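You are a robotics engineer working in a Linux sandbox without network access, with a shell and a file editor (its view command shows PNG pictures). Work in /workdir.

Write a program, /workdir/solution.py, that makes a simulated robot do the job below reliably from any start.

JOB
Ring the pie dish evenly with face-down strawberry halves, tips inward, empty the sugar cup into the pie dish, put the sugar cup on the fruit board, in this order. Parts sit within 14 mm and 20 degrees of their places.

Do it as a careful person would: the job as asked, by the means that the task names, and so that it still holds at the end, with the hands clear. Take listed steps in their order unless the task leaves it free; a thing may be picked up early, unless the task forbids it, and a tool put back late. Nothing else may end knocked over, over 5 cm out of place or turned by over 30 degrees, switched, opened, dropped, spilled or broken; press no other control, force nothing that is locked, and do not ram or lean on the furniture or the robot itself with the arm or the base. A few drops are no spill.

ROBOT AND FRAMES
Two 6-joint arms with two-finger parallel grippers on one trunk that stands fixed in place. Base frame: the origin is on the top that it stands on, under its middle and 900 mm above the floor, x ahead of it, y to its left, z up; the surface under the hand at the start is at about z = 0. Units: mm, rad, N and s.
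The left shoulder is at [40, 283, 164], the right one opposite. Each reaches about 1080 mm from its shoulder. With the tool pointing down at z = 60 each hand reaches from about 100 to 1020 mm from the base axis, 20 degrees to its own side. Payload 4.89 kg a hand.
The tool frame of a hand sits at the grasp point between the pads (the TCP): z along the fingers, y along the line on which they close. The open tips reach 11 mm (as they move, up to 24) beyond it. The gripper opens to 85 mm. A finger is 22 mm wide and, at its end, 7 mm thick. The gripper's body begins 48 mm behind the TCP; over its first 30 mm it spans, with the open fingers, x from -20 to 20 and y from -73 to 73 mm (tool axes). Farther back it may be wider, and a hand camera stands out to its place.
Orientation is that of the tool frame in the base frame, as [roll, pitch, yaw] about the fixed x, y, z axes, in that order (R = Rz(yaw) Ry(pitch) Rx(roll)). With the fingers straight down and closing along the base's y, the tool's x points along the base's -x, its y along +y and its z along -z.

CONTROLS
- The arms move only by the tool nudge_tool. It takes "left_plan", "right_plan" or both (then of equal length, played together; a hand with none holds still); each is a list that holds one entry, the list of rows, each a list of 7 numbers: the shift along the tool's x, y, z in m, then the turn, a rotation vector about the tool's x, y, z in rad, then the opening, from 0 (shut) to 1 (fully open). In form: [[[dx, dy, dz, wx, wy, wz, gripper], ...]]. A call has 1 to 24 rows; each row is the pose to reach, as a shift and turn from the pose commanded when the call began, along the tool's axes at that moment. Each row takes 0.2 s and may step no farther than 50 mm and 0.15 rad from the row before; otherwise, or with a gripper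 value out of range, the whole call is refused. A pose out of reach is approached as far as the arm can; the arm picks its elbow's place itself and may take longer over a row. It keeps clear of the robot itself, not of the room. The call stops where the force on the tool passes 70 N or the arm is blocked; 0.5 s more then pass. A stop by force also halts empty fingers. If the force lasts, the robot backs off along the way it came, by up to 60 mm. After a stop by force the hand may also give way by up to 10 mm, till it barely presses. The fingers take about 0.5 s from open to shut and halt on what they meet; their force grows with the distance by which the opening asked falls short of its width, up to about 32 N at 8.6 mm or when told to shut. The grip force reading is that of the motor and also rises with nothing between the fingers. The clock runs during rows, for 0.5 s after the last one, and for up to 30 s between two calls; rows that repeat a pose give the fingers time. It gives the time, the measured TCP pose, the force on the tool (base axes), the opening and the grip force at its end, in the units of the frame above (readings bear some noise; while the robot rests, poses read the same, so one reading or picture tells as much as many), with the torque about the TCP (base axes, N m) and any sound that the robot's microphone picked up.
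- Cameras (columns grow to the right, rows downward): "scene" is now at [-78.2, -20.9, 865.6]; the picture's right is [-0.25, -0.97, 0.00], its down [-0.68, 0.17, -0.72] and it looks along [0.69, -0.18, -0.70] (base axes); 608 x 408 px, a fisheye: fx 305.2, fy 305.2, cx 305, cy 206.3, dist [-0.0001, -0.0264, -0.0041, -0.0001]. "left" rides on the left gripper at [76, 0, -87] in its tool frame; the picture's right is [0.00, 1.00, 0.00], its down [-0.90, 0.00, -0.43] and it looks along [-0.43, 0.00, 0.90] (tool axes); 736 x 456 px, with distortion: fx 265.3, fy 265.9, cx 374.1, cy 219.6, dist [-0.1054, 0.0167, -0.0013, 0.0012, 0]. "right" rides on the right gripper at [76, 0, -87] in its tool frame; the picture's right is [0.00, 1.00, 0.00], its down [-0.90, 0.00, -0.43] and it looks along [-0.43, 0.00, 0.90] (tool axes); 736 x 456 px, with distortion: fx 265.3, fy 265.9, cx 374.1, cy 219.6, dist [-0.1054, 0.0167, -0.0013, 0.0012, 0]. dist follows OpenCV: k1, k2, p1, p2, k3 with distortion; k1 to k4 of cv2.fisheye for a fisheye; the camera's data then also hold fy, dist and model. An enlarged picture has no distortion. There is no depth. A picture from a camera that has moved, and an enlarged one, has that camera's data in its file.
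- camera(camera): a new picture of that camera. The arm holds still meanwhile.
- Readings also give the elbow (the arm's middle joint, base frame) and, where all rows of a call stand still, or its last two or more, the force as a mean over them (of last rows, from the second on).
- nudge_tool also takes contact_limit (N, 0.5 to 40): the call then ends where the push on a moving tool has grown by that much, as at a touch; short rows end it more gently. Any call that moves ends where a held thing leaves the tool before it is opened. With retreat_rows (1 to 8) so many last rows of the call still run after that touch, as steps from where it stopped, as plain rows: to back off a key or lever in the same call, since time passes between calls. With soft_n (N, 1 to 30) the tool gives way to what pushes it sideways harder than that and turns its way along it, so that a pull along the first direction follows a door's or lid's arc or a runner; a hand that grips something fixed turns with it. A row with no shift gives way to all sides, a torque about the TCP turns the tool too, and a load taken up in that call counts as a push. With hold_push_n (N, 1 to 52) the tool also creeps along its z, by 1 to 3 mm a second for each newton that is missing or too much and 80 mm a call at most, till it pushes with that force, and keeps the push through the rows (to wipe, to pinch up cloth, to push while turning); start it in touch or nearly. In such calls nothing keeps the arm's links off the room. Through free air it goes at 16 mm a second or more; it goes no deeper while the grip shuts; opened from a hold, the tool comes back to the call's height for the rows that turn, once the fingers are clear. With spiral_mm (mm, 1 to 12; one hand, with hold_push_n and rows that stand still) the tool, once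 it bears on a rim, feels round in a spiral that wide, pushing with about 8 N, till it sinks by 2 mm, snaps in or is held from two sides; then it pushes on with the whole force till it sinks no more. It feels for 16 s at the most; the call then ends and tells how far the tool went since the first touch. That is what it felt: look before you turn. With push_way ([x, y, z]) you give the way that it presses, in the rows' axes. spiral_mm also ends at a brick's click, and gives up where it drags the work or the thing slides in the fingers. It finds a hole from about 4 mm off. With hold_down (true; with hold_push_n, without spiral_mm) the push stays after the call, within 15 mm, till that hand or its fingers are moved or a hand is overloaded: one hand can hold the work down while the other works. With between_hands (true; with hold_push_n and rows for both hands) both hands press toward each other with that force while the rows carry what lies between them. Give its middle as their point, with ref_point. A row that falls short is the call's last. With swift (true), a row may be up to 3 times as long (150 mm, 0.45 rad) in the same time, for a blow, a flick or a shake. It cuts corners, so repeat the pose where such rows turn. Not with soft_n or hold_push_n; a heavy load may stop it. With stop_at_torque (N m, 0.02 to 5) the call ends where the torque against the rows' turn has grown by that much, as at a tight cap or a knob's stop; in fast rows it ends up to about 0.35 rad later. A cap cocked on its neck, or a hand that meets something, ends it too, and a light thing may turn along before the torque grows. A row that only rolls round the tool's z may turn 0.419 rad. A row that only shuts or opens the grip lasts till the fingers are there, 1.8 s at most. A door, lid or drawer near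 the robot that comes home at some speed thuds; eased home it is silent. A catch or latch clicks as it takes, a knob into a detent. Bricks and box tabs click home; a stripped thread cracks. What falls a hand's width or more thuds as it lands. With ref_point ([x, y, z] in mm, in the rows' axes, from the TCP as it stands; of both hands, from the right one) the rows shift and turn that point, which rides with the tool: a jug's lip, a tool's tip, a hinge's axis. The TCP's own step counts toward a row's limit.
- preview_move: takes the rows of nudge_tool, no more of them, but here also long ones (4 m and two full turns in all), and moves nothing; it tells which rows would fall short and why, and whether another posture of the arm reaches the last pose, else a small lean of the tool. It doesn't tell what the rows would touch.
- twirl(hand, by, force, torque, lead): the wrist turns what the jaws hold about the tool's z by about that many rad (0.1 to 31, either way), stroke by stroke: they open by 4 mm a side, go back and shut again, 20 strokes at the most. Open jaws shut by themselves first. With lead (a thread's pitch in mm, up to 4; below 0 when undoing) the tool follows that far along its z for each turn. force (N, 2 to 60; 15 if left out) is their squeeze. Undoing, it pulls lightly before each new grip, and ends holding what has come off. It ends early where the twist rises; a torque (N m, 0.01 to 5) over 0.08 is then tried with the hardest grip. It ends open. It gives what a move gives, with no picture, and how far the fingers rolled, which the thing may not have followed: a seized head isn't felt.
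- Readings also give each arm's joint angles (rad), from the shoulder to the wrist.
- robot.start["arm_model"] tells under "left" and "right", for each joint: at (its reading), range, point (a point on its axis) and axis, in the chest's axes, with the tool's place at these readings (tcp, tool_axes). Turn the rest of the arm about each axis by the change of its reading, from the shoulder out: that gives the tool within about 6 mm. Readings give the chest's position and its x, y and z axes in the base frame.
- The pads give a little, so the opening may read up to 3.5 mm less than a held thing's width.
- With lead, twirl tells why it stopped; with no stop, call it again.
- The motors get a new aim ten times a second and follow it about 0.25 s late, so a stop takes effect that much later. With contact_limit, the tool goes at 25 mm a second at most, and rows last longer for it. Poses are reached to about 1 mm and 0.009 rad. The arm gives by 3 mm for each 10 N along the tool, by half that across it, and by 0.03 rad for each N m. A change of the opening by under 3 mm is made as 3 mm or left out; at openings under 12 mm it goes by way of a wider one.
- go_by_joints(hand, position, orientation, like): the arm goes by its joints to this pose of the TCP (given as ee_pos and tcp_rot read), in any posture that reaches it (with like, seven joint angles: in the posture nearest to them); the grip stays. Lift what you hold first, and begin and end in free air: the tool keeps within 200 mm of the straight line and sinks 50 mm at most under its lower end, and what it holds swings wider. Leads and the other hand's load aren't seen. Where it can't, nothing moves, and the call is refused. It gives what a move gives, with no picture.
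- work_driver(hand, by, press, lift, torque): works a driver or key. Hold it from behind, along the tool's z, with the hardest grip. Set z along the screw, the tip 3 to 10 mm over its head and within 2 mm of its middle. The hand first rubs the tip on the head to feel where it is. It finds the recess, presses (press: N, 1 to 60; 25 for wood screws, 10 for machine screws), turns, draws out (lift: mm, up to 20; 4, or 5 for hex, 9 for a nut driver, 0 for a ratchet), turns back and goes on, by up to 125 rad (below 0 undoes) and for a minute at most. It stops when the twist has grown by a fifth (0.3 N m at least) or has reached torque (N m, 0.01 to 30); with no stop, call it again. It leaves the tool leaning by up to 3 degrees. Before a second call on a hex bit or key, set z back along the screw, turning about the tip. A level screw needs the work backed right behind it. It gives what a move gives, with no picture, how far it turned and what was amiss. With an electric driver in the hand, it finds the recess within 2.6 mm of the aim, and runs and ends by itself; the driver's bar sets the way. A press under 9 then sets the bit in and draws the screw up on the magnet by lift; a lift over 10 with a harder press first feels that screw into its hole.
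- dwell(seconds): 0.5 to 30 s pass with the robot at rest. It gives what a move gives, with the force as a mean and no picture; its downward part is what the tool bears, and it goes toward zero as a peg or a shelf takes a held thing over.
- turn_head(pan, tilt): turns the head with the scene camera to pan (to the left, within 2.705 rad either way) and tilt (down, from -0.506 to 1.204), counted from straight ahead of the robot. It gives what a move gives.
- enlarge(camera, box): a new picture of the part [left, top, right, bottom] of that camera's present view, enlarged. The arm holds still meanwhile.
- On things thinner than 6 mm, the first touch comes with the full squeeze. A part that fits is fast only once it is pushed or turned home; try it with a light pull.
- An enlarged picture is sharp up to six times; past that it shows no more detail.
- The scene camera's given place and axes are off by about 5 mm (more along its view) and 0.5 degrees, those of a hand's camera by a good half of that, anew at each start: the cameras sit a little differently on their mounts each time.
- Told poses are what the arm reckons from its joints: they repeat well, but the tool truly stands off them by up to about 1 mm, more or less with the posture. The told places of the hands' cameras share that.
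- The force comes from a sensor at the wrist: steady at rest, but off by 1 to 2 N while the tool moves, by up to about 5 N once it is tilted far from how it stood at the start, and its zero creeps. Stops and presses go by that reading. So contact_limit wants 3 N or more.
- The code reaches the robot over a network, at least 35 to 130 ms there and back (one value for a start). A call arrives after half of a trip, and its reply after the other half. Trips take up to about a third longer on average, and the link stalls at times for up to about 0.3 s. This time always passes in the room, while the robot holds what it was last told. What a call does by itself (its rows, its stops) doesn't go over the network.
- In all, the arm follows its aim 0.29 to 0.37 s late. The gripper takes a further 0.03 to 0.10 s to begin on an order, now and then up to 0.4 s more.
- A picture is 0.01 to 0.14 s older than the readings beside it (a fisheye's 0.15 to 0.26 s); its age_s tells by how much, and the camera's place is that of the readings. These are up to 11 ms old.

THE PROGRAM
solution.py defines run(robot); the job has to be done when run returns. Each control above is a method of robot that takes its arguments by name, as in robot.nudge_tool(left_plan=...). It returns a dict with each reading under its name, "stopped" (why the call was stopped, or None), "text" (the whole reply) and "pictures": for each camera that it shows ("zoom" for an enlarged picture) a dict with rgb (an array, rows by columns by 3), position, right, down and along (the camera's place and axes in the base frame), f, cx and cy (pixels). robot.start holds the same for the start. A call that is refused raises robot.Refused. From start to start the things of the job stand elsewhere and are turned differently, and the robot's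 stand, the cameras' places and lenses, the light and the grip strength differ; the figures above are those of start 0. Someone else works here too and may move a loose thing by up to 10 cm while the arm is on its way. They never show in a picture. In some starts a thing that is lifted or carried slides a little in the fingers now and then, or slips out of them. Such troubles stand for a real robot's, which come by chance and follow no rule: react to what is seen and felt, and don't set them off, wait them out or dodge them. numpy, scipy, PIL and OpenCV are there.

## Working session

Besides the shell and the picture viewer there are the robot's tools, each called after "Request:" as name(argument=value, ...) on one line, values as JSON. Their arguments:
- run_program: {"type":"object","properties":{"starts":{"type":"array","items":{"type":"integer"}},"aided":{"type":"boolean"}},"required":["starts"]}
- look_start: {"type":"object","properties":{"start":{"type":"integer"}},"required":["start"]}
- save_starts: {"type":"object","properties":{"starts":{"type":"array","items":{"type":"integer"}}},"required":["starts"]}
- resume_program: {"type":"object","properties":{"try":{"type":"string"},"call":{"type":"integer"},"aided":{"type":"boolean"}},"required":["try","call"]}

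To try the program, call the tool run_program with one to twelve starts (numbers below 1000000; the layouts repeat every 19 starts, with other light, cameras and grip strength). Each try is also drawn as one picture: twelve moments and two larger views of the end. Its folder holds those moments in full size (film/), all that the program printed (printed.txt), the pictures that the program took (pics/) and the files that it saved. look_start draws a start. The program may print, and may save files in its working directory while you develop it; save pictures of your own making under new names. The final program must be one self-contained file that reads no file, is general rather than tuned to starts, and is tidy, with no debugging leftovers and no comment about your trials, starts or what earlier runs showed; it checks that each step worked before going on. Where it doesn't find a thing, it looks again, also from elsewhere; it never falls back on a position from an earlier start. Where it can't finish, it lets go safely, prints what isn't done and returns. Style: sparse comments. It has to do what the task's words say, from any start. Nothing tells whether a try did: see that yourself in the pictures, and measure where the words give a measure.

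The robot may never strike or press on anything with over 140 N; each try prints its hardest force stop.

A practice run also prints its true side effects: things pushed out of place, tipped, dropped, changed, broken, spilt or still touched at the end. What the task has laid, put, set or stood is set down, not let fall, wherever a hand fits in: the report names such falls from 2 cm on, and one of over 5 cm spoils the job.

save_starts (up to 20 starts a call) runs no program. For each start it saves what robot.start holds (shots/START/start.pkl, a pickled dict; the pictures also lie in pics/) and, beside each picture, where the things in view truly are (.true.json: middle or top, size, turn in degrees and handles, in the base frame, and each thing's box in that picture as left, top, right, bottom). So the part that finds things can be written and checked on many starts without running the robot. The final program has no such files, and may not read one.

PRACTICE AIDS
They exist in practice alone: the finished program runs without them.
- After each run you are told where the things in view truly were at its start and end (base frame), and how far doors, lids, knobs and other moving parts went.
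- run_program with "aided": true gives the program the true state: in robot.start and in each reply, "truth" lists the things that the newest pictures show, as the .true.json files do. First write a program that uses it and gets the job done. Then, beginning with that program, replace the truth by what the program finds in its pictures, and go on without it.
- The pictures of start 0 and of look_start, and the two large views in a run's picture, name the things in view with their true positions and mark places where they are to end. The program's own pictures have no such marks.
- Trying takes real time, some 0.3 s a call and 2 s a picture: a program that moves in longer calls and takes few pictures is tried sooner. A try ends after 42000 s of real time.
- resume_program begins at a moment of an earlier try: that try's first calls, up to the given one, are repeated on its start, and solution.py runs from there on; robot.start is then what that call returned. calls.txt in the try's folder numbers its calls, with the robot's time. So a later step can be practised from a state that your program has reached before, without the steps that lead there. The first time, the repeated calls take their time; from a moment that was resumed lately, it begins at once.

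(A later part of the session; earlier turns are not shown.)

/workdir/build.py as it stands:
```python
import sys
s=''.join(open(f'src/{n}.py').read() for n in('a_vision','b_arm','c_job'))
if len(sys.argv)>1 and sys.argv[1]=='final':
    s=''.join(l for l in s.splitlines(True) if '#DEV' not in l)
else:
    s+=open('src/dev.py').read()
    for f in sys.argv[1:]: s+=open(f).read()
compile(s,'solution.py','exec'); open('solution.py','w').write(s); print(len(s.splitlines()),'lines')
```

```bash
cd /workdir && sed -n 401,800p src/c_job.py; cat drop.py; cat summ.py
```

```text
        for _ in range(7 * self.count):
            self.look_into_dish()
            phases = self.ring_phases()
            free, misplaced = self.sort_ring(phases[0])
            if not free:
                return
            if self.missing():
                self.look_at_board()
            if self.missing():
                self.find_strays(searches)
                searches = searches + 1 if self.missing() else 0
            if misplaced or self.outside:
                self.make_move(phases, misplaced or self.outside)
            elif searches > 3:
                raise GiveUp("a strawberry half is missing")
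        raise GiveUp("the halves would not stay in their places")

    def make_move(self, phases, loose):
        free = [half for half in loose if self.can_grip(half)]
        ready = [half for half in free if not half.face_up]
        if ready:
            _, half, place = min((self.match(phase, ready) for phase in phases), key=lambda plan: plan[0])
            return self.move_half(half, place or self.spot_on_board(half))
        for half in free:
            for arm in self.arms:
                if self.can_turn(arm, half, self.neighbours(half)):
                    return self.turn_over(arm, half)
        if free:
            return self.move_half(free[0], self.spot_on_board(free[0]))
        cost, half, goal, hold = self.best_slide(loose)
        in_the_way = [other for other in self.inside if dist(other.xy, half.xy) < 58 and self.can_grip(other)]
        if cost > 0 and in_the_way and half.z == FLOOR_Z:
            other = min(in_the_way, key=lambda other: self.grip_room(half, [other]))
            return self.move_half(other, self.spot_on_board(other))
        if hold is None:
            raise GiveUp("a strawberry half lies where the fingers cannot get at it")
        log("slide", half.xy, "->", goal, "cost", cost, "gap", hold[-1], "h", hold[2] - half.z - tips(hold[-1]), "up" * half.face_up)  #DEV
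        return self.slide_half(half, goal, *hold)

    # ------------------------------------------------------------ handling halves

    def begin_on(self, arm, half):
        if not arm.calibrated:
            self.calibrate(arm, min(self.inside, self.outside, key=lambda halves: len(halves) < 3 or min(
                dist(other.xy, arm.base) for other in halves) / 2000))
        self.outside = [other for other in self.outside if other is not half]
        self.use(arm)

    def slide_half(self, half, goal, arm, xy, z, yaw, gap):
        """Draws a half over its ground, where the fingers have no room to grip it."""
        self.begin_on(arm, half)
        way, length = unit(bearing(goal - half.xy)), dist(goal, half.xy) + 3.5
        self.slides.append((half.xy, way))
        self.slipped_at = goal
        arm.travel(xy, TRAVEL_Z, yaw, gap=gap)
        if gap == SLIDE_GAP:
            if arm.go(xy, z + 34, yaw, 0.0, step=5, touch=3):
                arm.go(xy, z - 6, yaw, 0.0, step=1.2, touch=3)
            log("pressed", arm.z - z)  #DEV
            arm.play([(arm.pos + np.r_[along * way, 0], arm.axes, gap)
                      for along in np.linspace(0, length, min(int(length / 4.5) + 2, 25))[1:]], hold_push_n=2)
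        elif arm.go(xy, half.z + tips(gap) + 45, yaw, 0.0, step=5, touch=3) and arm.go(xy, z, yaw, step=2, touch=3):
            arm.go(xy + length * way, z, yaw, 0.0, step=4, touch=3)
            arm.go(arm.xy - 2.5 * way)
        arm.go(z=TRAVEL_Z, step=15)

    def turn_over(self, arm, half):
        """Takes a face-up half with the hand laid back, stands it on its tip past upright and lets it down."""
        self.begin_on(arm, half)
        log("turn", arm.side, half.xy)  #DEV
        half = self.hover(arm, half, 0.0, turning_poses(half)[0][3], OPEN_GAP)
        if half is not None:
            (xy, z, yaw, lean), end = turning_poses(half)
            arm.go(xy, CARRY_Z, yaw, lean)
            if arm.go(xy, z, yaw, lean, step=4, touch=3) and self.squeeze_lightly(arm):
                arm.go(z=end[1] + 18, step=10)
                arm.go(end[0], end[1] + 18, *end[2:], turn=0.1)
                arm.go(*end, step=1.2, touch=3)
                log("turned", arm.z - end[1], arm.squeeze)  #DEV
            else:
                self.failed_grips.append(half.xy)
            arm.grip(OPEN_GAP)
        arm.go(z=TRAVEL_Z, step=15)

    def move_half(self, half, place):
        _, arm, flip = self.way_to_carry(half, *place)
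        log("move", arm.side, half.xy, "->", place[0], "flip", flip, "up" * half.face_up)  #DEV
        self.begin_on(arm, half)
        half = self.take_half(arm, half, flip)
        if half is not None:
            lift = arm.z - half.z
            arm.go(z=CARRY_Z, step=15)
            for spot, insist in ((place, False), ((half.xy, half.tip), True)):
                if not self.holds_half(arm) or self.lay_half(arm, spot, flip, lift, insist):
                    break
            if arm.asked_gap < RELEASE_GAP:
                log("SLIPPED", arm.pos)  #DEV
                self.slipped_at = arm.xy
        arm.go(z=TRAVEL_Z, step=20)

    def hover(self, arm, half, flip, lean, gap):
        """Brings the open hand over a half; gives it as seen from there, or None if it is not as expected."""
        tag("hover")  #DEV
        planned = half
        for _ in range(3):
            arm.travel(grip_point(half.xy, half.tip), CARRY_Z, half.tip + np.pi + flip, lean, gap)
            seen = [other for other, _ in self.halves_in(arm.look(half.xy, half.z + 8 * half.face_up, 52))
                    if dist(other.xy, half.xy) < 25]
            if not seen:
                self.failed_grips.append(planned.xy)
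                return None
            before, half = half, min(seen, key=lambda other: other.misfit)
            check("strawberry half", half.xy, half)  #DEV
            if half.misfit > GOOD_FIT or not arm.reaches(half.xy, CARRY_Z, half.tip + np.pi + flip, lean):
                self.failed_grips.append(planned.xy)
                return None
            if dist(half.xy, before.xy) < 8 and abs(wrap(half.tip - before.tip)) < 0.25:
                break
        if half.face_up == planned.face_up and self.grip_room(half, self.neighbours(planned)) > 0:
            return half
        if half.z == FLOOR_Z:
            self.failed_grips.append(planned.xy)
        else:
            self.outside.append(half)
        return None

    def take_half(self, arm, half, flip):
        """Grips a half lightly across its width; gives it as last seen, or None."""
        gap = OPEN_GAP if self.grip_room(half, self.neighbours(half), OPEN_GAP) > 4 else RELEASE_GAP
        half = self.hover(arm, half, flip, 0.0, gap)
        if half is None:
            return None
        xy, yaw = grip_point(half.xy, half.tip), half.tip + np.pi + flip
        ground = half.z + tips(gap)
        arm.go(xy, CARRY_Z - 5, yaw, 0.0)
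        if arm.go(xy, ground + 4, yaw, 0.0, step=5, touch=3):
            arm.go(xy, ground - 4, yaw, 0.0, step=1.5, touch=3)
        log("touch", arm.z - ground, gap)  #DEV
        if arm.z < ground + 3.5:
            half = half._replace(z=arm.z - tips(gap))
            arm.go(xy, half.z + tips(34) + 0.7, yaw, 0.0)
            if self.squeeze_lightly(arm):
                return half
            arm.grip(gap)
        self.failed_grips.append(half.xy)
        return None

    def squeeze_lightly(self, arm):
        """Shuts in one go to 4 or 5 mm under the half's width; a harder grip would crush it."""
        arm.grip(HOLD_GAP)
        log("grip", arm.gap, arm.squeeze)  #DEV
        if arm.squeeze < 2.0:
            arm.grip(RELEASE_GAP, arm.gap - 4.6)
            log("grip2", arm.gap, arm.squeeze)  #DEV
        return arm.squeeze >= 2.0

    def holds_half(self, arm):
        return arm.squeeze > 0.8

    def lay_half(self, arm, place, flip, lift, insist=False):
        """Carries the held half, whose face is `lift` under the TCP, to a place and sets it down."""
        xy, yaw = grip_point(*place), place[1] + np.pi + flip
        arm.go(xy, CARRY_Z, yaw, 0.0, step=30)
        if not self.holds_half(arm):
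            return False
        tag("held")  #DEV
        view = arm.look()
        expected = arm.xy + GRIP_BACK * unit(place[1])
        held = sorted((fit_half(view, blob, arm.z - lift) for blob in red_blobs(view)
                       if dist(view.cast(blob.rays, arm.z - lift).mean(0), expected) < 25),
                      key=lambda half: half.misfit)
        log("held", arm.gap, arm.squeeze, [(h.xy - expected, np.degrees(wrap(h.tip - place[1])), h.misfit) for h in held])  #DEV
        if held and held[0].misfit < GOOD_FIT:
            twist = np.clip(wrap(place[1] - held[0].tip), -0.3, 0.3)
            offset = held[0].xy - arm.xy
            yaw, xy = yaw + twist, place[0] - dist(offset) * unit(bearing(offset) + twist)
        ground = self.level_at(place[0]) + lift
        if arm.go(xy, ground + 30, yaw, 0.0, touch=4) and arm.go(xy, ground + 6, yaw, 0.0, step=4, touch=3):
            arm.go(xy, ground + 0.5, yaw, 0.0, step=1.5, touch=3)
        log("laid", arm.z - ground, arm.squeeze)  #DEV
        if not self.holds_half(arm) or (arm.z > ground + 7 and not insist):
            arm.go(z=CARRY_Z, step=15)
            return False
        arm.grip(RELEASE_GAP)
        arm.go(z=CARRY_Z, step=12)
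        return True

    # ------------------------------------------------------------ the sugar

    def cup_yaws(self, arm, xy, z, leans=(CUP_LEAN,)):
        """Hand headings, best first, at which these leans are within reach; the fingers point inward."""
        yaws = arm.outward * np.pi / 2 + np.radians(sorted(range(-165, 181, 15), key=abs))
        return [yaw for yaw in yaws if all(arm.reaches(xy, z, yaw, lean) for lean in leans)]

    def clear_of_dish(self, xy, yaw):
        """Whether the leaning hand round a cup at xy stays off the dish's rim."""
        hand = np.array([(along, side * out) for along, out in ((-24, 40), (0, 42), (30, 58), (52, 73)) for side in (-1, 1)])
        off = dist(xy + hand @ [unit(yaw), unit(yaw + np.pi / 2)], self.dish) - DISH_R
        return np.all(off > 5) or np.all(off < -12)

    def see_cup(self, view, near, rim_z, reach):
        """The middle of the upright cup's rim, or None; notes whether sugar is left in it."""
        (xy, score), = find_rims([view], near, reach, CUP_R, rim_z - 0.5, 0.4)
        grains = graininess(view, xy, rim_z - CUP_H + 8)
        log("cup", score, grains, steel_look([view], xy, rim_z)); check("sugar cup", xy)  #DEV
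        if score < 0.85:
            return None
        self.cup_full, self.cup_guesses = grains > 0.018, [xy]
        return xy

    def cup_below(self, arm, near, rim_z, reach):
        return self.see_cup(arm.look(near, rim_z, CUP_R + reach + 8), near, rim_z, reach)

    def find_cup(self):
        """Looks down on the likely places, and over the whole counter again if it is at none."""
        for attempt in range(4):
            tag("findcup")  #DEV
            for near in self.cup_guesses:
                arm, rim_z = self.nearest_arm(near), self.level_at(near) + CUP_H
                pose = arm.vantage(near, LOOK_Z)
                if pose:
                    self.use(arm).travel(*pose)
                    xy = self.cup_below(arm, near, rim_z, 40)
                    if xy is not None:
                        return xy
            self.cup_guesses = likely_cups(self.survey(attempt))
        raise GiveUp("the sugar cup was not found standing")

    def holds_cup(self, arm):
        return abs(arm.gap - 2 * CUP_R) < 7 and arm.squeeze > 8

    def take_cup(self):
        """Takes the cup from the side and lifts it; gives the arm that holds it."""
        for attempt in range(5):
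            xy = self.find_cup()
            tag("cup")  #DEV
            arm, level = self.nearest_arm(xy), self.level_at(xy)
            yaws = sorted(self.cup_yaws(arm, xy, level + CUP_GRIP_Z), key=lambda yaw: not self.clear_of_dish(xy, yaw))
            if not yaws:
                raise GiveUp("the sugar cup is out of reach")
            yaw = yaws[attempt // 2 * 3 % len(yaws)]
            self.use(arm).travel(xy, level + TRAVEL_Z, yaw, CUP_LEAN, CUP_GAP)
            xy = self.cup_below(arm, xy, level + CUP_H, 25)
            if xy is None:
                continue
            arm.go(xy, level + CUP_GRIP_Z + 45, yaw, CUP_LEAN)
            if arm.go(xy, level + CUP_GRIP_Z, yaw, CUP_LEAN, step=4, touch=4):
                seen = self.cup_below(arm, xy, level + CUP_H, 12)
                if seen is not None and dist(seen, xy) < 7:
                    arm.grip(0)
                    log("cupgrip", arm.gap, arm.squeeze)  #DEV
                    if self.holds_cup(arm):
                        arm.go(z=CUP_CARRY_Z, step=12)
                    if self.holds_cup(arm):
                        return arm
                    arm.grip(CUP_GAP)
            arm.go(z=TRAVEL_Z + level, step=15)
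        raise GiveUp("the sugar cup could not be taken")

    def carry_cup(self, arm, xy, z, yaw, lean=CUP_LEAN, **pace):
        """Moves the held cup; false if it has slipped out, or met something."""
        moved = self.holds_cup(arm) and arm.go(xy, z, yaw, lean, **pace)
        self.cup_guesses = [arm.xy]
        return moved and self.holds_cup(arm)

    def stand_cup(self, arm, xy, yaw):
        """Carries the cup to a place, sets it down and lifts the hand off."""
        ground = CUP_GRIP_Z + self.level_at(xy)
        if self.carry_cup(arm, xy, CUP_CARRY_Z, yaw, step=25):
            tag("stand")  #DEV
            seen = self.cup_below(arm, xy, CUP_CARRY_Z - CUP_GRIP_Z + CUP_H, 14)
            xy = xy if seen is None else xy + arm.xy - seen
            if self.carry_cup(arm, xy, ground + 10, yaw, step=5, touch=4):
                self.carry_cup(arm, xy, ground - 8, yaw, step=1.5, touch=3)
            log("stood", arm.z - ground)  #DEV
        self.let_go(arm)

    def ring_below(self, arm):
        """Whether the hand camera shows the ring where it was last seen."""
        seen = [half for half, _ in self.halves_in(arm.look())]
        matches = sum(any(dist(half.xy, other.xy) < 12 for half in seen) for other in self.inside)
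        log("ring below", matches, [(min(dist(h.xy, o.xy) for o in self.inside), h.misfit) for h in seen if dist(h.xy, self.dish) < 100])  #DEV
        return matches >= 2

    def tip_cup(self, arm, xy, yaw, steepest):
        """Turns the cup over above xy and back, with the camera kept above the dish."""
        for lean, turn in ((-0.35, 0.1), (-0.79, 0.035), (-1.01, 0.035), (steepest, 0.05)):
            z = max(CUP_CARRY_Z, 68 - CAMERA_OUT * np.sin(lean) - CAMERA_BACK * np.cos(lean))
            if not self.carry_cup(arm, xy, z, yaw, lean, turn=turn):
                break
        else:
            self.robot.dwell(seconds=1.5)
        arm.go(xy, max(arm.z - 25, CUP_CARRY_Z + 10), yaw, max(arm.lean, -0.5), turn=0.1)
        arm.go(xy, CUP_CARRY_Z, yaw, CUP_LEAN, turn=0.1)

    def pour(self):
        """Empties the cup into the middle of the ring; gives the arm that still holds it, if one does."""
        for _ in range(5):
            arm = self.take_cup()
            tag("pour")  #DEV
            home = arm.xy, arm.yaw
            for steepest in POUR_LEAN - np.radians([0, 12, 20]):
                yaws = self.cup_yaws(arm, self.dish, 110, [CUP_LEAN, 0, steepest])
                if not yaws:
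                    break
                xy = self.dish + 10 * unit(yaws[0])
                if not self.carry_cup(arm, xy, CUP_CARRY_Z, yaws[0], step=25) or not self.ring_below(arm):
                    break
                self.tip_cup(arm, xy, yaws[0], steepest)
                if not self.holds_cup(arm):
                    break
                self.cup_below(arm, xy, CUP_CARRY_Z - CUP_GRIP_Z + CUP_H, 14)
                if not self.cup_full:
                    return arm
            self.stand_cup(arm, *home)
            self.find_cup()
            if not self.cup_full:
                return None
            self.lay_ring()
        raise GiveUp("the sugar would not leave the cup")

    def put_cup_away(self, arm):
        for _ in range(5):
            arm = arm or self.take_cup()
            xy = self.board.xy
            while not self.cup_yaws(arm, xy, CUP_GRIP_Z + BOARD_Z) and dist(xy, arm.xy) > 10:
                xy = xy + 10 * unit(bearing(arm.xy - xy))
            yaws = self.cup_yaws(arm, xy, CUP_GRIP_Z + BOARD_Z) or [arm.yaw]
            self.stand_cup(arm, xy, max(yaws, key=lambda yaw: self.clear_of_dish(xy, yaw)))
            self.look_at_board()
            if dist(self.find_cup(), self.board.xy) < 9:
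                return
            arm = None
        raise GiveUp("the sugar cup would not stay on the board")

    def let_go(self, arm):
        """Opens the hand, after lowering whatever it still holds till that touches down."""
        if arm.squeeze > 0.8 and arm.z > CUP_GRIP_Z + BOARD_Z + 12:
            arm.go(z=tips(arm.gap), step=3, touch=4)
        arm.grip(min(arm.gap + 17, FULL_GAP))
        arm.go(z=max(arm.z, TRAVEL_Z + BOARD_Z), step=15)

    def work(self):
        """Does the job; names each step as it begins."""
        yield "ring the pie dish with the halves"
        self.first_look()
        self.lay_ring()
        self.look_at_board()
        yield "empty the sugar cup into the dish"
        self.calibrate(self.nearest_arm(self.cup_guesses[0]), self.inside)
        self.lay_ring()
        arm = self.pour()
        yield "put the cup on the fruit board"
        self.put_cup_away(arm)
        yield "check the ring"
        self.look_into_dish()


def run(robot):
    robot = Rec(robot)  #DEV
    job, step = Job(robot), None
    try:
        for step in job.work():
            pass
    except (GiveUp, robot.Refused) as reason:
        print(f"Not done from this step on: {step} ({reason})")
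        if job.arm:
            job.let_go(job.arm)
    for arm in job.arms:
        arm.park()

# practice only: lets halves fall at awkward places
DROPS = dict(left=3, rng=None)
_lay = Job.lay_half
def lay_half(self, arm, place, flip, lift, insist=False):
    if DROPS['rng'] is None: DROPS['rng'] = np.random.default_rng(int(abs(self.robot.start['pictures']['left']['f'] * 1000)) + SEED)
    rng = DROPS['rng']
    if not DROPS['left'] or rng.random() > 0.5 or self.level_at(place[0]) != FLOOR_Z or self.level_at(arm.xy) == FLOOR_Z:
        return _lay(self, arm, place, flip, lift, insist)
    DROPS['left'] -= 1
    xy, yaw = grip_point(*place), place[1] + np.pi + flip
    a = np.r_[arm.xy, arm.unwound(arm.xy, arm.yaw)]; b = np.r_[xy, arm.unwound(xy, yaw)]
    path = np.linspace(a, b, 200); kind = rng.choice(KINDS)
    d = dist(path[:, :2], self.dish)
    ok = dict(rim=np.abs(d - 101) < 22, dish=(d < 80), edge=np.abs(off_board(self.board, path[:, :2])) < 14, any=d > 0)[kind]
    k = rng.choice(np.nonzero(ok)[0]) if ok.any() else 100
    n = int(max(dist(a[:2], b[:2]) / 30, abs(a[2] - b[2]) / 0.13)) + 1
    rows = np.linspace(a, b, n + 1); i = min(max(int(round(k / 199 * n)), 1), n)
    rows = (rows + (path[k] - rows[i]))[max(i - 12, 0):i + 3]
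    arm.go(rows[0][:2], CARRY_Z, rows[0][2], 0.0, step=30)
    arm.play([(np.r_[p[:2], CARRY_Z], tool_axes(p[2]), HOLD_GAP if j < min(i, 12) - 1 else 41) for j, p in enumerate(rows[1:])])
    arm.play([(arm.pos, arm.axes, 41)] * 2)
    log('DROP', kind, path[k][:2], 'd', d[k]); arm.squeeze = 0
    return False
Job.lay_half = lay_half
_lay_ring = Job.lay_ring
def work(self):
    yield 'ring'
    self.first_look(); self.lay_ring(); log('RING DONE')
Job.work = work
SEED = 0; KINDS = ['rim', 'rim', 'dish', 'edge']
import sys,glob,re
for d in sorted(glob.glob(f'runs/{sys.argv[1]}_start*'),key=lambda d:int(d.split('start')[1])):
    L=open(d+'/log.txt').read().splitlines()
    g=[float(l.split()[-1]) for l in L if ' grip ' in l]
    c=lambda k: sum(k in l for l in L)
    print('==',d[5:],L[-1].split()[:2],'moves',c(' move '),'slips',c('SLIPPED'),'slides',c(' slide '),'turns',c(' turn '),'F',(min(g),max(g)) if g else None,open(d+'/printed.txt').read().strip()[-300:])
    n=0
    for l in L:
        if re.search('grip2|SOUND|MOVED pie' if len(sys.argv)<3 else sys.argv[2],l):
            n+=1
            if n<=int(sys.argv[3] if len(sys.argv)>3 else 28): print('  ',re.sub(r' +',' ',l.strip())[:130])
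```

```bash
cd /workdir && python3 build.py && cp -r src /tmp/src_v3
```

```text
1279 lines
```

Request:
run_program(starts=[7,14,15,16,17,18], aided=true)

```text
start 7: the program ran to its end; ended at 659 s after 433 calls; force stops 0; side effects: none; picture: runs/026_start7/film.png
truly, at the start (base frame, mm): pie dish middle [645.0, -116.0, 20.0], turned 24.0 degrees; strawberry half middle [631.0, 168.0, 21.0], turned 98.0 degrees; strawberry half middle [653.0, 226.0, 21.0], turned -111.0 degrees; strawberry half middle [650.0, 289.0, 21.0], turned 75.0 degrees; strawberry half middle [660.0, 354.0, 21.0], turned 56.0 degrees; strawberry half middle [569.0, 208.0, 21.0], turned -71.0 degrees; strawberry half middle [567.0, 274.0, 21.0], turned 66.0 degrees; strawberry half middle [589.0, 333.0, 21.0], turned -72.0 degrees; sugar cup middle [555.0, -313.0, 17.0], turned -112.0 degrees; fruit board middle [612.0, 265.0, 6.0], turned 81.0 degrees; strawberry top middle [409.0, 281.0, 21.0], turned -116.0 degrees; strawberry top middle [434.0, 281.0, 13.0], turned -98.0 degrees; strawberry slice middle [335.0, 2.0, 70.0], turned -155.0 degrees; strawberry slice middle [333.0, -23.0, 54.0], turned -47.0 degrees; strawberry slice middle [316.0, -28.0, 55.0], turned -32.0 degrees; strawberry slice middle [343.0, -6.0, 48.0], turned -38.0 degrees
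truly, at the end (base frame, mm): pie dish middle [645.0, -116.0, 20.0], turned 24.0 degrees; strawberry half middle [655.0, -65.0, 14.0], turned 168.0 degrees; strawberry half middle [611.0, -77.0, 14.0], turned -139.0 degrees; strawberry half middle [637.0, 182.0, 19.0], turned 0.0 degrees; strawberry half middle [660.0, -166.0, 14.0], turned 15.0 degrees; strawberry half middle [615.0, -160.0, 14.0], turned -35.0 degrees; strawberry half middle [696.0, -136.0, 14.0], turned 68.0 degrees; strawberry half middle [594.0, -118.0, 14.0], turned -87.0 degrees; sugar cup middle [555.0, -313.0, 17.0], turned -112.0 degrees; fruit board middle [612.0, 265.0, 6.0], turned 81.0 degrees; scraps tub lid middle [599.0, 700.0, 135.0], turned to -0.0 degrees (shut 0.0, open 108.0); kitchen scale tare button middle [514.0, -515.0, 19.0], slid to -0.0 (shut 0.0, open 2.0); strawberry middle [392.0, 453.0, 14.0], turned -71.0 degrees; strawberry middle [398.0, 406.0, 15.0], turned 76.0 degrees; strawberry middle [340.0, 445.0, 14.0], turned -74.0 degrees; sugar dish middle [385.0, -385.0, 23.0], turned -90.0 degrees
truly, parts that move: kitchen scale tare button slides from 0 (shut) to 2 (open) mm: -0 at the start, -0 to -0 on the way, -0 at the end; scraps tub lid turns from 0 (shut) to 108 (open) degrees: -0 at the start, -0 to -0 on the way, -0 at the end; clamshell lid turns from 0 (shut) to 180 (open) degrees: 180 at the start, 180 to 180 on the way, 180 at the end
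Not done from this step on: ring the pie dish with the halves (the halves would not stay in their places)

start 14: the program ran to its end; ended at 873 s after 488 calls; force stops 0; side effects: none; picture: runs/026_start14/film.png
truly, at the start (base frame, mm): pie dish middle [655.0, -242.0, 20.0], turned -89.0 degrees; strawberry half middle [666.0, 18.0, 21.0], turned 88.0 degrees; strawberry half middle [698.0, 71.0, 21.0], turned -121.0 degrees; strawberry half middle [705.0, 134.0, 21.0], turned 65.0 degrees; strawberry half middle [727.0, 196.0, 21.0], turned 46.0 degrees; strawberry half middle [612.0, 68.0, 21.0], turned -81.0 degrees; strawberry half middle [621.0, 134.0, 21.0], turned 56.0 degrees; strawberry half middle [653.0, 188.0, 21.0], turned -82.0 degrees; sugar cup middle [551.0, -416.0, 17.0], turned -169.0 degrees; fruit board middle [664.0, 117.0, 6.0], turned 71.0 degrees; strawberry top middle [484.0, 181.0, 13.0], turned -98.0 degrees; strawberry top middle [459.0, 181.0, 21.0], turned -116.0 degrees; strawberry top middle [473.0, 237.0, 10.0], turned -101.0 degrees; strawberry top middle [446.0, 209.0, 10.0], turned -96.0 degrees; strawberry slice middle [385.0, -98.0, 70.0], turned -155.0 degrees; strawberry top middle [421.0, 179.0, 11.0], turned -111.0 degrees
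truly, at the end (base frame, mm): pie dish middle [655.0, -242.0, 20.0], turned -89.0 degrees; strawberry half middle [707.0, -236.0, 14.0], turned 95.0 degrees; strawberry half middle [679.0, 46.0, 19.0], turned -3.0 degrees; strawberry half middle [682.0, -197.0, 14.0], turned 148.0 degrees; strawberry half middle [638.0, -193.0, 14.0], turned -161.0 degrees; strawberry half middle [609.0, -270.0, 14.0], turned -58.0 degrees; strawberry half middle [693.0, -282.0, 14.0], turned 45.0 degrees; strawberry half middle [606.0, -224.0, 14.0], turned -107.0 degrees; sugar cup middle [551.0, -416.0, 17.0], turned -169.0 degrees; fruit board middle [664.0, 117.0, 6.0], turned 71.0 degrees; scraps tub lid middle [649.0, 600.0, 135.0], turned to -0.0 degrees (shut 0.0, open 108.0); sugar dish middle [435.0, -485.0, 23.0], turned -90.0 degrees; scraps tub middle [650.0, 600.0, 64.0], turned -90.0 degrees; strawberry middle [442.0, 353.0, 14.0], turned -71.0 degrees; kitchen scale tare button middle [564.0, -615.0, 19.0], slid to -0.0 (shut 0.0, open 2.0); tea towel middle [345.0, 602.0, 3.0], its own corners [[178.0, 716.0, 1.0], [180.0, 711.0, 3.0], [187.0, 712.0, 4.0], [192.0, 712.0, 6.0]], 27% lying open
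truly, parts that move: clamshell lid turns from 0 (shut) to 180 (open) degrees: 180 at the start, 180 to 180 on the way, 180 at the end; scraps tub lid turns from 0 (shut) to 108 (open) degrees: -0 at the start, -0 to -0 on the way, -0 at the end; kitchen scale tare button slides from 0 (shut) to 2 (open) mm: -0 at the start, -0 to -0 on the way, -0 at the end
Not done from this step on: ring the pie dish with the halves (the halves would not stay in their places)

start 15: the program ran to its end; ended at 319 s after 199 calls; force stops 0; side effects: none; picture: runs/026_start15/film.png
truly, at the start (base frame, mm): pie dish middle [643.0, -218.0, 20.0], turned -95.0 degrees; strawberry half middle [733.0, -26.0, 21.0], turned 117.0 degrees; strawberry half middle [735.0, 36.0, 21.0], turned -92.0 degrees; strawberry half middle [711.0, 94.0, 21.0], turned 94.0 degrees; strawberry half middle [700.0, 160.0, 21.0], turned 75.0 degrees; strawberry half middle [662.0, -8.0, 21.0], turned -52.0 degrees; strawberry half middle [637.0, 53.0, 21.0], turned 85.0 degrees; strawberry half middle [639.0, 116.0, 21.0], turned -53.0 degrees; sugar cup middle [684.0, -388.0, 17.0], turned -163.0 degrees; fruit board middle [684.0, 60.0, 6.0], turned 100.0 degrees; strawberry top middle [459.0, 181.0, 21.0], turned -116.0 degrees; strawberry top middle [484.0, 181.0, 13.0], turned -98.0 degrees; strawberry top middle [421.0, 179.0, 11.0], turned -111.0 degrees; strawberry top middle [446.0, 209.0, 10.0], turned -96.0 degrees; strawberry top middle [473.0, 237.0, 10.0], turned -101.0 degrees; clamshell lid middle [415.0, 196.0, 13.0], turned to 180.0 degrees (shut 0.0, open 180.0)
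truly, at the end (base frame, mm): pie dish middle [643.0, -218.0, 20.0], turned -95.0 degrees; strawberry half middle [694.0, -211.0, 14.0], turned 100.0 degrees; strawberry half middle [594.0, -201.0, 14.0], turned -109.0 degrees; strawberry half middle [670.0, -173.0, 14.0], turned 150.0 degrees; strawberry half middle [683.0, -254.0, 14.0], turned 48.0 degrees; strawberry half middle [639.0, -272.0, 14.0], turned -5.0 degrees; strawberry half middle [625.0, -170.0, 14.0], turned -158.0 degrees; strawberry half middle [598.0, -250.0, 14.0], turned -57.0 degrees; sugar cup middle [683.0, 62.0, 29.0], turned -164.0 degrees; fruit board middle [684.0, 60.0, 6.0], turned 100.0 degrees; scraps tub lid middle [649.0, 600.0, 135.0], turned to -0.0 degrees (shut 0.0, open 108.0); sugar dish middle [435.0, -485.0, 23.0], turned -90.0 degrees; scraps tub middle [650.0, 600.0, 64.0], turned -90.0 degrees; kitchen scale tare button middle [564.0, -615.0, 19.0], slid to -0.0 (shut 0.0, open 2.0); strawberry middle [442.0, 353.0, 14.0], turned -71.0 degrees; tea towel middle [345.0, 602.0, 3.0], its own corners [[178.0, 716.0, 1.0], [180.0, 711.0, 3.0], [187.0, 712.0, 4.0], [192.0, 712.0, 6.0]], 27% lying open
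truly, parts that move: clamshell lid turns from 0 (shut) to 180 (open) degrees: 180 at the start, 180 to 180 on the way, 180 at the end; scraps tub lid turns from 0 (shut) to 108 (open) degrees: -0 at the start, -0 to -0 on the way, -0 at the end; kitchen scale tare button slides from 0 (shut) to 2 (open) mm: -0 at the start, -0 to -0 on the way, -0 at the end

start 16: the program ran to its end; ended at 325 s after 198 calls; force stops 0; side effects: none; picture: runs/026_start16/film.png
truly, at the start (base frame, mm): pie dish middle [668.0, -215.0, 20.0], turned -165.0 degrees; strawberry half middle [605.0, 192.0, 21.0], turned -72.0 degrees; strawberry half middle [592.0, 132.0, 21.0], turned 79.0 degrees; strawberry half middle [607.0, 70.0, 21.0], turned -96.0 degrees; strawberry half middle [607.0, 3.0, 21.0], turned -115.0 degrees; strawberry half middle [672.0, 163.0, 21.0], turned 119.0 degrees; strawberry half middle [686.0, 98.0, 21.0], turned -104.0 degrees; strawberry half middle [674.0, 37.0, 21.0], turned 117.0 degrees; sugar cup middle [688.0, -430.0, 17.0], turned -7.0 degrees; fruit board middle [640.0, 100.0, 6.0], turned -89.0 degrees; strawberry slice middle [385.0, -98.0, 70.0], turned -155.0 degrees; strawberry slice middle [383.0, -123.0, 54.0], turned -47.0 degrees; strawberry slice middle [366.0, -128.0, 55.0], turned -32.0 degrees; strawberry slice middle [393.0, -106.0, 48.0], turned -38.0 degrees; strawberry slice middle [372.0, -105.0, 60.0], turned 126.0 degrees; strawberry slice middle [394.0, -84.0, 60.0], turned 86.0 degrees
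truly, at the end (base frame, mm): pie dish middle [668.0, -215.0, 20.0], turned -165.0 degrees; strawberry half middle [669.0, -270.0, 14.0], turned 1.0 degrees; strawberry half middle [709.0, -245.0, 14.0], turned 52.0 degrees; strawberry half middle [626.0, -250.0, 14.0], turned -48.0 degrees; strawberry half middle [644.0, -169.0, 14.0], turned -151.0 degrees; strawberry half middle [689.0, -168.0, 14.0], turned 159.0 degrees; strawberry half middle [616.0, -204.0, 14.0], turned -102.0 degrees; strawberry half middle [719.0, -202.0, 14.0], turned 106.0 degrees; sugar cup middle [639.0, 100.0, 29.0], turned -8.0 degrees; fruit board middle [640.0, 100.0, 6.0], turned -89.0 degrees; scraps tub lid middle [649.0, 600.0, 135.0], turned to -0.0 degrees (shut 0.0, open 108.0); sugar dish middle [435.0, -485.0, 23.0], turned -90.0 degrees; scraps tub middle [650.0, 600.0, 64.0], turned -90.0 degrees; strawberry middle [442.0, 353.0, 14.0], turned -71.0 degrees; kitchen scale tare button middle [564.0, -615.0, 19.0], slid to -0.0 (shut 0.0, open 2.0); tea towel middle [345.0, 602.0, 3.0], its own corners [[178.0, 716.0, 1.0], [180.0, 711.0, 3.0], [187.0, 712.0, 4.0], [192.0, 712.0, 6.0]], 27% lying open
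truly, parts that move: clamshell lid turns from 0 (shut) to 180 (open) degrees: 180 at the start, 180 to 180 on the way, 180 at the end; scraps tub lid turns from 0 (shut) to 108 (open) degrees: -0 at the start, -0 to -0 on the way, -0 at the end; kitchen scale tare button slides from 0 (shut) to 2 (open) mm: -0 at the start, -0 to -0 on the way, -0 at the end

start 17: the program ran to its end; ended at 331 s after 206 calls; force stops 0; side effects: none; picture: runs/026_start17/film.png
truly, at the start (base frame, mm): pie dish middle [633.0, -82.0, 20.0], turned -90.0 degrees; strawberry half middle [725.0, 102.0, 21.0], turned 116.0 degrees; strawberry half middle [729.0, 163.0, 21.0], turned -93.0 degrees; strawberry half middle [706.0, 223.0, 21.0], turned 93.0 degrees; strawberry half middle [696.0, 288.0, 21.0], turned 74.0 degrees; strawberry half middle [654.0, 121.0, 21.0], turned -53.0 degrees; strawberry half middle [631.0, 183.0, 21.0], turned 84.0 degrees; strawberry half middle [634.0, 245.0, 21.0], turned -54.0 degrees; sugar cup middle [674.0, -238.0, 17.0], turned -77.0 degrees; fruit board middle [678.0, 188.0, 6.0], turned 99.0 degrees; strawberry top middle [459.0, 331.0, 21.0], turned -116.0 degrees; strawberry top middle [484.0, 331.0, 13.0], turned -98.0 degrees; strawberry top middle [421.0, 329.0, 11.0], turned -111.0 degrees; tablespoon middle [405.0, 154.0, 28.0], turned -178.0 degrees; strawberry top middle [446.0, 360.0, 10.0], turned -96.0 degrees; strawberry slice middle [394.0, 66.0, 60.0], turned 86.0 degrees
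truly, at the end (base frame, mm): pie dish middle [633.0, -82.0, 20.0], turned -90.0 degrees; strawberry half middle [661.0, -37.0, 14.0], turned 148.0 degrees; strawberry half middle [583.0, -65.0, 14.0], turned -109.0 degrees; strawberry half middle [615.0, -31.0, 14.0], turned -160.0 degrees; strawberry half middle [670.0, -120.0, 14.0], turned 45.0 degrees; strawberry half middle [627.0, -134.0, 14.0], turned -11.0 degrees; strawberry half middle [686.0, -77.0, 14.0], turned 95.0 degrees; strawberry half middle [588.0, -112.0, 14.0], turned -58.0 degrees; sugar cup middle [677.0, 190.0, 29.0], turned -62.0 degrees; fruit board middle [678.0, 188.0, 6.0], turned 99.0 degrees; strawberry middle [447.0, 456.0, 15.0], turned 76.0 degrees; strawberry clamshell middle [395.0, 471.0, 19.0], turned -81.0 degrees; strawberry middle [404.0, 450.0, 15.0], turned -106.0 degrees; kitchen scale tare button middle [564.0, -465.0, 19.0], slid to -0.0 (shut 0.0, open 2.0); funnel cake middle [354.0, -610.0, 15.0]; strawberry top middle [413.0, 380.0, 11.0], turned -90.0 degrees
truly, parts that move: kitchen scale tare button slides from 0 (shut) to 2 (open) mm: -0 at the start, -0 to -0 on the way, -0 at the end; clamshell lid turns from 0 (shut) to 180 (open) degrees: 180 at the start, 180 to 180 on the way, 180 at the end

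start 18: the program ran to its end; ended at 682 s after 479 calls; force stops 0; side effects: none; picture: runs/026_start18/film.png
truly, at the start (base frame, mm): pie dish middle [649.0, -102.0, 20.0], turned 85.0 degrees; strawberry half middle [681.0, 119.0, 21.0], turned 100.0 degrees; strawberry half middle [701.0, 177.0, 21.0], turned -109.0 degrees; strawberry half middle [696.0, 241.0, 21.0], turned 76.0 degrees; strawberry half middle [705.0, 306.0, 21.0], turned 57.0 degrees; strawberry half middle [618.0, 158.0, 21.0], turned -69.0 degrees; strawberry half middle [613.0, 224.0, 21.0], turned 68.0 degrees; strawberry half middle [634.0, 283.0, 21.0], turned -71.0 degrees; sugar cup middle [675.0, -351.0, 17.0], turned 83.0 degrees; fruit board middle [659.0, 216.0, 6.0], turned 83.0 degrees; strawberry top middle [459.0, 231.0, 21.0], turned -116.0 degrees; strawberry top middle [484.0, 231.0, 13.0], turned -98.0 degrees; strawberry top middle [473.0, 287.0, 10.0], turned -101.0 degrees; strawberry top middle [446.0, 259.0, 10.0], turned -96.0 degrees; strawberry top middle [421.0, 229.0, 11.0], turned -111.0 degrees; clamshell lid middle [415.0, 246.0, 13.0], turned to 180.0 degrees (shut 0.0, open 180.0)
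truly, at the end (base frame, mm): pie dish middle [649.0, -102.0, 20.0], turned 85.0 degrees; strawberry half middle [696.0, -76.0, 14.0], turned 120.0 degrees; strawberry half middle [614.0, -63.0, 14.0], turned -138.0 degrees; strawberry half middle [656.0, -48.0, 14.0], turned 174.0 degrees; strawberry half middle [684.0, 155.0, 19.0], turned 1.0 degrees; strawberry half middle [617.0, -146.0, 14.0], turned -29.0 degrees; strawberry half middle [699.0, -122.0, 14.0], turned 71.0 degrees; strawberry half middle [598.0, -106.0, 14.0], turned -83.0 degrees; sugar cup middle [675.0, -351.0, 17.0], turned 83.0 degrees; fruit board middle [659.0, 216.0, 6.0], turned 83.0 degrees; scraps tub lid middle [649.0, 650.0, 135.0], turned to -0.0 degrees (shut 0.0, open 108.0); sugar dish middle [435.0, -435.0, 23.0], turned -90.0 degrees; strawberry middle [442.0, 403.0, 14.0], turned -71.0 degrees; strawberry middle [390.0, 395.0, 14.0], turned -74.0 degrees; kitchen scale tare button middle [564.0, -565.0, 19.0], slid to -0.0 (shut 0.0, open 2.0); strawberry clamshell middle [395.0, 371.0, 19.0], turned -81.0 degrees
truly, parts that move: clamshell lid turns from 0 (shut) to 180 (open) degrees: 180 at the start, 180 to 180 on the way, 180 at the end; scraps tub lid turns from 0 (shut) to 108 (open) degrees: -0 at the start, -0 to -0 on the way, -0 at the end; kitchen scale tare button slides from 0 (shut) to 2 (open) mm: -0 at the start, -0 to -0 on the way, -0 at the end
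Not done from this step on: ring the pie dish with the halves (the halves would not stay in their places)
```

```bash
cd /workdir && python3 summ.py 026 'grip2|DROP|SLIP|SOUND|slide|turn|MOVED|DONE| move ' 40
```

```text
== 026_start7 ['649.9', 'c428'] moves 28 slips 1 slides 1 turns 20 F (6.9, 10.2) Not done from this step on: ring the pie dish with the halves (the halves would not stay in their places)
   38.5 c20 p9 move left [629.6 162. ] -> [656.7 -64.1] flip 0
   66.7 c39 p12 move left [566.9 202.9] -> [ 613.1 -158.8] flip 0
   83.7 c48 p15 move left [615.1 177.7] -> [ 615.3 -159.1] flip 0
   110.7 c67 p18 move left [653.7 225.6] -> [611.5 -76.5] flip 3.1
   139.5 c86 p21 move left [649.2 289. ] -> [692.6 -90.2] flip 0
   156.4 c96 p22 SLIPPED [698.9 -80.2 70.9]
   169.9 c105 p26 move left [566. 274.9] -> [ 694.9 -135.9] flip 0
   197.9 c124 p29 move left [588.4 333.3] -> [ 592.6 -118.1] flip 3.1
   226.8 c143 p32 move left [659.4 354.8] -> [ 659.9 -166.8] flip 0
   257.1 c162 p35 slide [653. 17.4] -> [688.2 47. ] cost -3.9 gap 47 h 3.5 up
   283.9 c176 p39 move left [689.2 43.1] -> [636.2 181.1] flip 0 up
   318.0 c197 p43 turn left [636.1 182.6]
   327.1 c203 p45 move left [636.4 178. ] -> [691.8 -90.6] flip 0
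   335.9 c209 p47 turn left [636.2 181.4]
   345.9 c215 p49 move left [636.1 178. ] -> [691.3 -90.4] flip 0
   353.9 c221 p51 turn left [636.2 181.3]
   363.1 c227 p53 move left [636.2 178. ] -> [691.5 -91. ] flip 0
   371.8 c233 p55 turn left [636.3 181.6]
   380.1 c239 p57 move left [636.1 178. ] -> [691.7 -90.8] flip 0
   388.0 c245 p59 turn left [636. 181.2]
   397.1 c251 p61 move left [636.4 178.2] -> [691.2 -90.5] flip 0
   404.9 c257 p63 turn left [635.9 181.3]
   413.3 c263 p65 move left [636.2 177.9] -> [692.1 -91.1] flip 0
   421.2 c269 p67 turn left [636. 181.3]
   429.4 c275 p69 move left [636.3 177.8] -> [691.6 -90.9] flip 0
   437.2 c281 p71 turn left [636.1 181.3]
   445.7 c287 p73 move left [636.2 178.1] -> [691.8 -90.7] flip 0
   453.5 c293 p75 turn left [636. 181.3]
   461.8 c299 p77 move left [636.4 178.2] -> [692. -91.2] flip 0
   469.5 c305 p79 turn left [636.1 181.5]
   477.6 c311 p81 move left [636.2 177.9] -> [691.5 -91. ] flip 0
   485.4 c317 p83 turn left [636.2 181.4]
   493.6 c323 p85 move left [636.5 178. ] -> [691.7 -90.8] flip 0
   501.4 c329 p87 turn left [636.2 181.7]
   509.6 c335 p89 move left [636.2 178. ] -> [691.9 -90.6] flip 0
   518.4 c341 p91 turn left [636. 181.4]
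   528.4 c347 p93 move left [636.1 178.1] -> [692.1 -90.4] flip 0
   536.3 c353 p95 turn left [636. 181.3]
   546.5 c359 p97 move left [636.1 178. ] -> [691.6 -90.9] flip 0
   556.3 c365 p99 turn left [636.1 181.6]
== 026_start14 ['864.3', 'c483'] moves 29 slips 4 slides 4 turns 16 F (7.3, 9.6) Not done from this step on: ring the pie dish with the halves (the halves would not stay in their places)
   36.4 c20 p9 move right [665.1 16.8] -> [ 707.4 -236.2] flip 0
   80.0 c46 p15 move right [697.1 69.3] -> [ 638.3 -190.9] flip 0
   92.8 c54 p18 move right [668. 102.8] -> [ 638.7 -192.4] flip 0
   106.0 c63 p19 SLIPPED [646.1 -61.9 70.7]
   111.8 c68 p21 move right [656.3 -7.2] -> [ 638.1 -192.3] flip 0
   126.2 c78 p22 SLIPPED [ 636.1 -185. 71.6]
   128.6 c81 p23 move right [ 647.3 -227.8] -> [677.4 44.9] flip 0 up
   133.6 c86 p25 slide [ 647.2 -227.2] -> [ 647.2 -218.2] cost -4.8 gap 53 h 3.5 up
   149.1 c94 p26 move right [ 648.8 -217.2] -> [677.4 44.9] flip 0 up
   155.7 c100 p28 slide [ 648.4 -217.8] -> [ 654.2 -210.9] cost -4.8 gap 53 h 3.5 up
   172.0 c108 p29 move right [ 653.6 -209.1] -> [677.4 44.9] flip 0 up
   201.9 c129 p33 move right [621.7 133.8] -> [ 692.2 -280.2] flip 0
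   229.9 c148 p36 move right [612.3 68.5] -> [ 609.3 -268.7] flip 3.1
   255.2 c167 p39 move right [654.4 187.4] -> [ 605.6 -222.8] flip 0
   270.3 c176 p40 SLIPPED [645.7 186.1 70.6]
   293.2 c183 p42 move right [665.3 187.7] -> [ 606.5 -223.2] flip 0
   318.6 c202 p45 move right [706. 133.5] -> [ 648.3 -295.3] flip 0
   338.2 c213 p46 SLIPPED [ 647.8 -302.4 71.3]
   340.6 c216 p47 slide [ 675.2 -263.2] -> [ 663.8 -198.2] cost -3.4 gap 14.0 h 15.0
   358.2 c223 p48 slide [ 661. -246.7] -> [ 661. -190.7] cost -3.1 gap 14.0 h 15.0
   375.3 c231 p49 move right [ 660.7 -195.4] -> [ 684.1 -197.7] flip 0
   401.6 c250 p52 move left [728.7 195.7] -> [ 638.6 -192.1] flip 0
   433.9 c270 p55 turn left [679.3 45.3]
   442.0 c276 p57 move right [679.2 41.3] -> [ 647.9 -294.9] flip 0
   459.3 c284 p59 turn left [679.5 44.9]
   468.0 c290 p61 move right [679. 41.6] -> [ 648.1 -294.7] flip 0
   487.8 c298 p63 turn left [679.2 44.7]
   497.3 c304 p65 move right [679.2 41.6] -> [ 647.6 -294.5] flip 0
   517.6 c312 p67 turn left [679.3 44.8]
   526.2 c318 p69 move right [679. 41.2] -> [ 647.9 -295. ] flip 0
   545.2 c326 p71 turn left [679.4 44.9]
   555.4 c332 p73 move right [679.1 41.3] -> [ 648. -294.8] flip 0
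   574.5 c340 p75 turn left [679.4 44.9]
   584.8 c346 p77 move right [679. 41.5] -> [ 648.3 -294.6] flip 0
   603.8 c354 p79 turn left [679.4 44.7]
   612.3 c360 p81 move right [679. 41.1] -> [ 647.7 -294.4] flip 0
   630.2 c368 p83 turn left [679.5 44.9]
   638.8 c374 p85 move right [678.9 41.1] -> [ 647.9 -294.9] flip 0
   658.0 c382 p87 turn left [679.5 44.8]
   666.9 c388 p89 move right [679.3 41.3] -> [ 647.3 -294.7] flip 0
== 026_start15 ['313.5', 'c198'] moves 7 slips 0 slides 0 turns 0 F (8.7, 10.4) 
   37.8 c20 p9 move left [736.5 37.5] -> [ 592.7 -200.6] flip 0
   68.2 c40 p12 move right [733.9 -24. ] -> [ 696.1 -211.7] flip 0
   114.1 c67 p18 move right [638.8 55.1] -> [ 624.7 -168.1] flip 0
   140.2 c86 p21 move right [712.2 95.7] -> [ 671.7 -173. ] flip 0
   166.6 c105 p24 move right [662.7 -6. ] -> [ 638.8 -271.2] flip 3.1
   193.0 c124 p27 move right [641.1 117.3] -> [ 599.6 -248.2] flip 3.1
   220.3 c143 p30 move right [701.3 160.5] -> [ 681.9 -254.6] flip 0
   270.3 c177 p38 MOVED sugar cup (684.0 -388.0 17.0) (644.0 -225.0 63.0) 0
   289.2 c185 p39 MOVED sugar cup (644.0 -225.0 63.0) (642.0 -226.0 63.0) 0
   292.5 c187 p40 MOVED sugar cup (642.0 -226.0 63.0) (682.0 63.0 62.0) 0
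   302.2 c193 p41 MOVED sugar cup (682.0 63.0 62.0) (683.0 62.0 29.0) 0
== 026_start16 ['319.3', 'c197'] moves 7 slips 0 slides 0 turns 0 F (7.8, 10.6) 
   36.5 c20 p9 move right [607.3 2.8] -> [ 644.4 -167.5] flip 0
   77.2 c46 p15 move right [674.7 36.3] -> [ 721. -202.3] flip 0
   104.1 c65 p18 move right [687. 97.9] -> [ 615.8 -204.5] flip 0
   132.8 c84 p21 move right [591.9 132.3] -> [ 711.8 -246.6] flip 0
   162.1 c103 p24 move right [606.8 69.5] -> [ 627.1 -248.8] flip 3.1
   188.2 c122 p27 move right [672.9 163.7] -> [ 690.7 -167.3] flip 0
   216.2 c141 p30 move right [605.1 193. ] -> [ 669.6 -269.1] flip 3.1
   273.3 c176 p38 MOVED sugar cup (688.0 -430.0 17.0) (668.0 -224.0 63.0) 0
   296.1 c186 p40 MOVED sugar cup (668.0 -223.0 64.0) (640.0 100.0 63.0) 1
   306.2 c192 p41 MOVED sugar cup (640.0 100.0 63.0) (639.0 100.0 29.0) 0
== 026_start17 ['325.0', 'c205'] moves 8 slips 0 slides 0 turns 0 F (8.7, 10.0) 
   39.1 c20 p9 move left [728. 102.9] -> [661.4 -37. ] flip 0
   64.3 c39 p12 move left [634.2 183.1] -> [686. -76.6] flip 0
   90.0 c58 p15 move left [657.2 121.7] -> [ 627.3 -134.3] flip 0
   117.8 c77 p18 move left [637.2 245.1] -> [ 588.6 -111.1] flip 0
   143.8 c96 p21 move left [731.2 163.2] -> [583.6 -65.4] flip 3.1
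   172.0 c115 p24 move left [707.7 222.4] -> [616.1 -32.1] flip 0
   182.7 c123 p27 move left [630.7 262.6] -> [616.3 -32. ] flip 0
   209.1 c142 p30 move left [696.2 287.5] -> [ 670.6 -120.1] flip 0
   279.4 c184 p41 MOVED sugar cup (674.0 -238.0 17.0) (634.0 -91.0 63.0) 0
   301.9 c194 p43 MOVED sugar cup (634.0 -92.0 64.0) (677.0 190.0 63.0) 0
   312.8 c200 p44 MOVED sugar cup (677.0 190.0 63.0) (677.0 190.0 29.0) 0
== 026_start18 ['673.8', 'c474'] moves 27 slips 1 slides 6 turns 16 F (7.0, 9.1) Not done from this step on: ring the pie dish with the halves (the halves would not stay in their places)
   35.9 c20 p9 move left [679.4 116.2] -> [694.8 -74.4] flip 0
   60.6 c39 p12 move left [616.6 154.8] -> [ 620.2 -146.8] flip 0
   90.5 c59 p15 move left [632.8 279.2] -> [ 597.3 -106.5] flip 0
   116.4 c78 p18 move left [699.9 174.1] -> [613.4 -63.5] flip 3.1
   143.8 c97 p21 move left [694.2 237.2] -> [657.5 -49.8] flip 0
   169.8 c116 p24 move left [612.1 220.5] -> [ 699. -122.3] flip 0
   196.5 c135 p27 move left [703.1 302.3] -> [ 664.4 -153.4] flip 0
   212.9 c145 p28 SLIPPED [ 668.3 -159.1 69.8]
   215.3 c148 p29 slide [ 710. -127.8] -> [ 706.9 -136.3] cost -3.3 gap 14.0 h 15.0
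   231.4 c156 p30 move left [696.6 -74.3] -> [645.3 116.1] flip 0
   258.9 c177 p34 move left [ 675. -109.] -> [683.8 155.1] flip 3.1 up
   268.1 c183 p36 slide [ 674.2 -107.8] -> [ 669.4 -121. ] cost -4.7 gap 43 h 3.5 up
   282.5 c191 p37 slide [ 666.5 -119.8] -> [ 668.9 -133.5] cost -3.8 gap 45 h 14.5 up
   296.3 c199 p38 slide [ 658.2 -130.5] -> [694.2 -87.6] cost -2.4 gap 53 h 14.5 up
   326.8 c217 p44 slide [ 689.8 -148.1] -> [ 677.5 -114.3] cost -4.1 gap 14.0 h 15.0
   344.9 c225 p45 slide [ 678.7 -117.3] -> [ 654.5 -131.3] cost -3.9 gap 14.0 h 15.0
   363.1 c233 p46 move left [ 654.2 -130.8] -> [ 699.2 -122.2] flip 0
   387.5 c251 p49 move left [689. -81.7] -> [683.3 155.1] flip 3.1 up
   415.1 c272 p53 move left [645.2 115.9] -> [696.3 -76.2] flip 0
   441.9 c291 p56 turn left [683.4 155.3]
   450.4 c297 p58 move left [683.7 150.5] -> [ 664.6 -154.4] flip 0
   459.0 c303 p60 turn left [683.6 154.4]
   466.6 c309 p62 move left [683.7 150.5] -> [ 664. -154.2] flip 0
   475.4 c315 p64 turn left [683.5 154. ]
   483.0 c321 p66 move left [684. 150.6] -> [ 664.3 -154. ] flip 0
   490.7 c327 p68 turn left [683.4 154.3]
   498.5 c333 p70 move left [683.6 150.7] -> [ 664.5 -153.8] flip 0
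   505.3 c339 p72 turn left [683.5 154.2]
   513.3 c345 p74 move left [683.7 150.7] -> [ 664.8 -153.5] flip 0
   520.2 c351 p76 turn left [683.7 154.2]
   527.9 c357 p78 move left [683.6 150.5] -> [ 665. -153.3] flip 0
   534.9 c363 p80 turn left [683.6 154.2]
   542.5 c369 p82 move left [684. 150.2] -> [ 664.4 -153.9] flip 0
   549.4 c375 p84 turn left [683.6 154.2]
   557.1 c381 p86 move left [684. 150.5] -> [ 664.6 -153.7] flip 0
   563.9 c387 p88 turn left [683.6 154.2]
   571.7 c393 p90 move left [683.8 150.6] -> [ 664.8 -154.2] flip 0
   578.6 c399 p92 turn left [683.5 154.5]
   586.3 c405 p94 move left [683.8 150.4] -> [ 664.3 -154. ] flip 0
   593.4 c411 p96 turn left [683.5 154.3]
```

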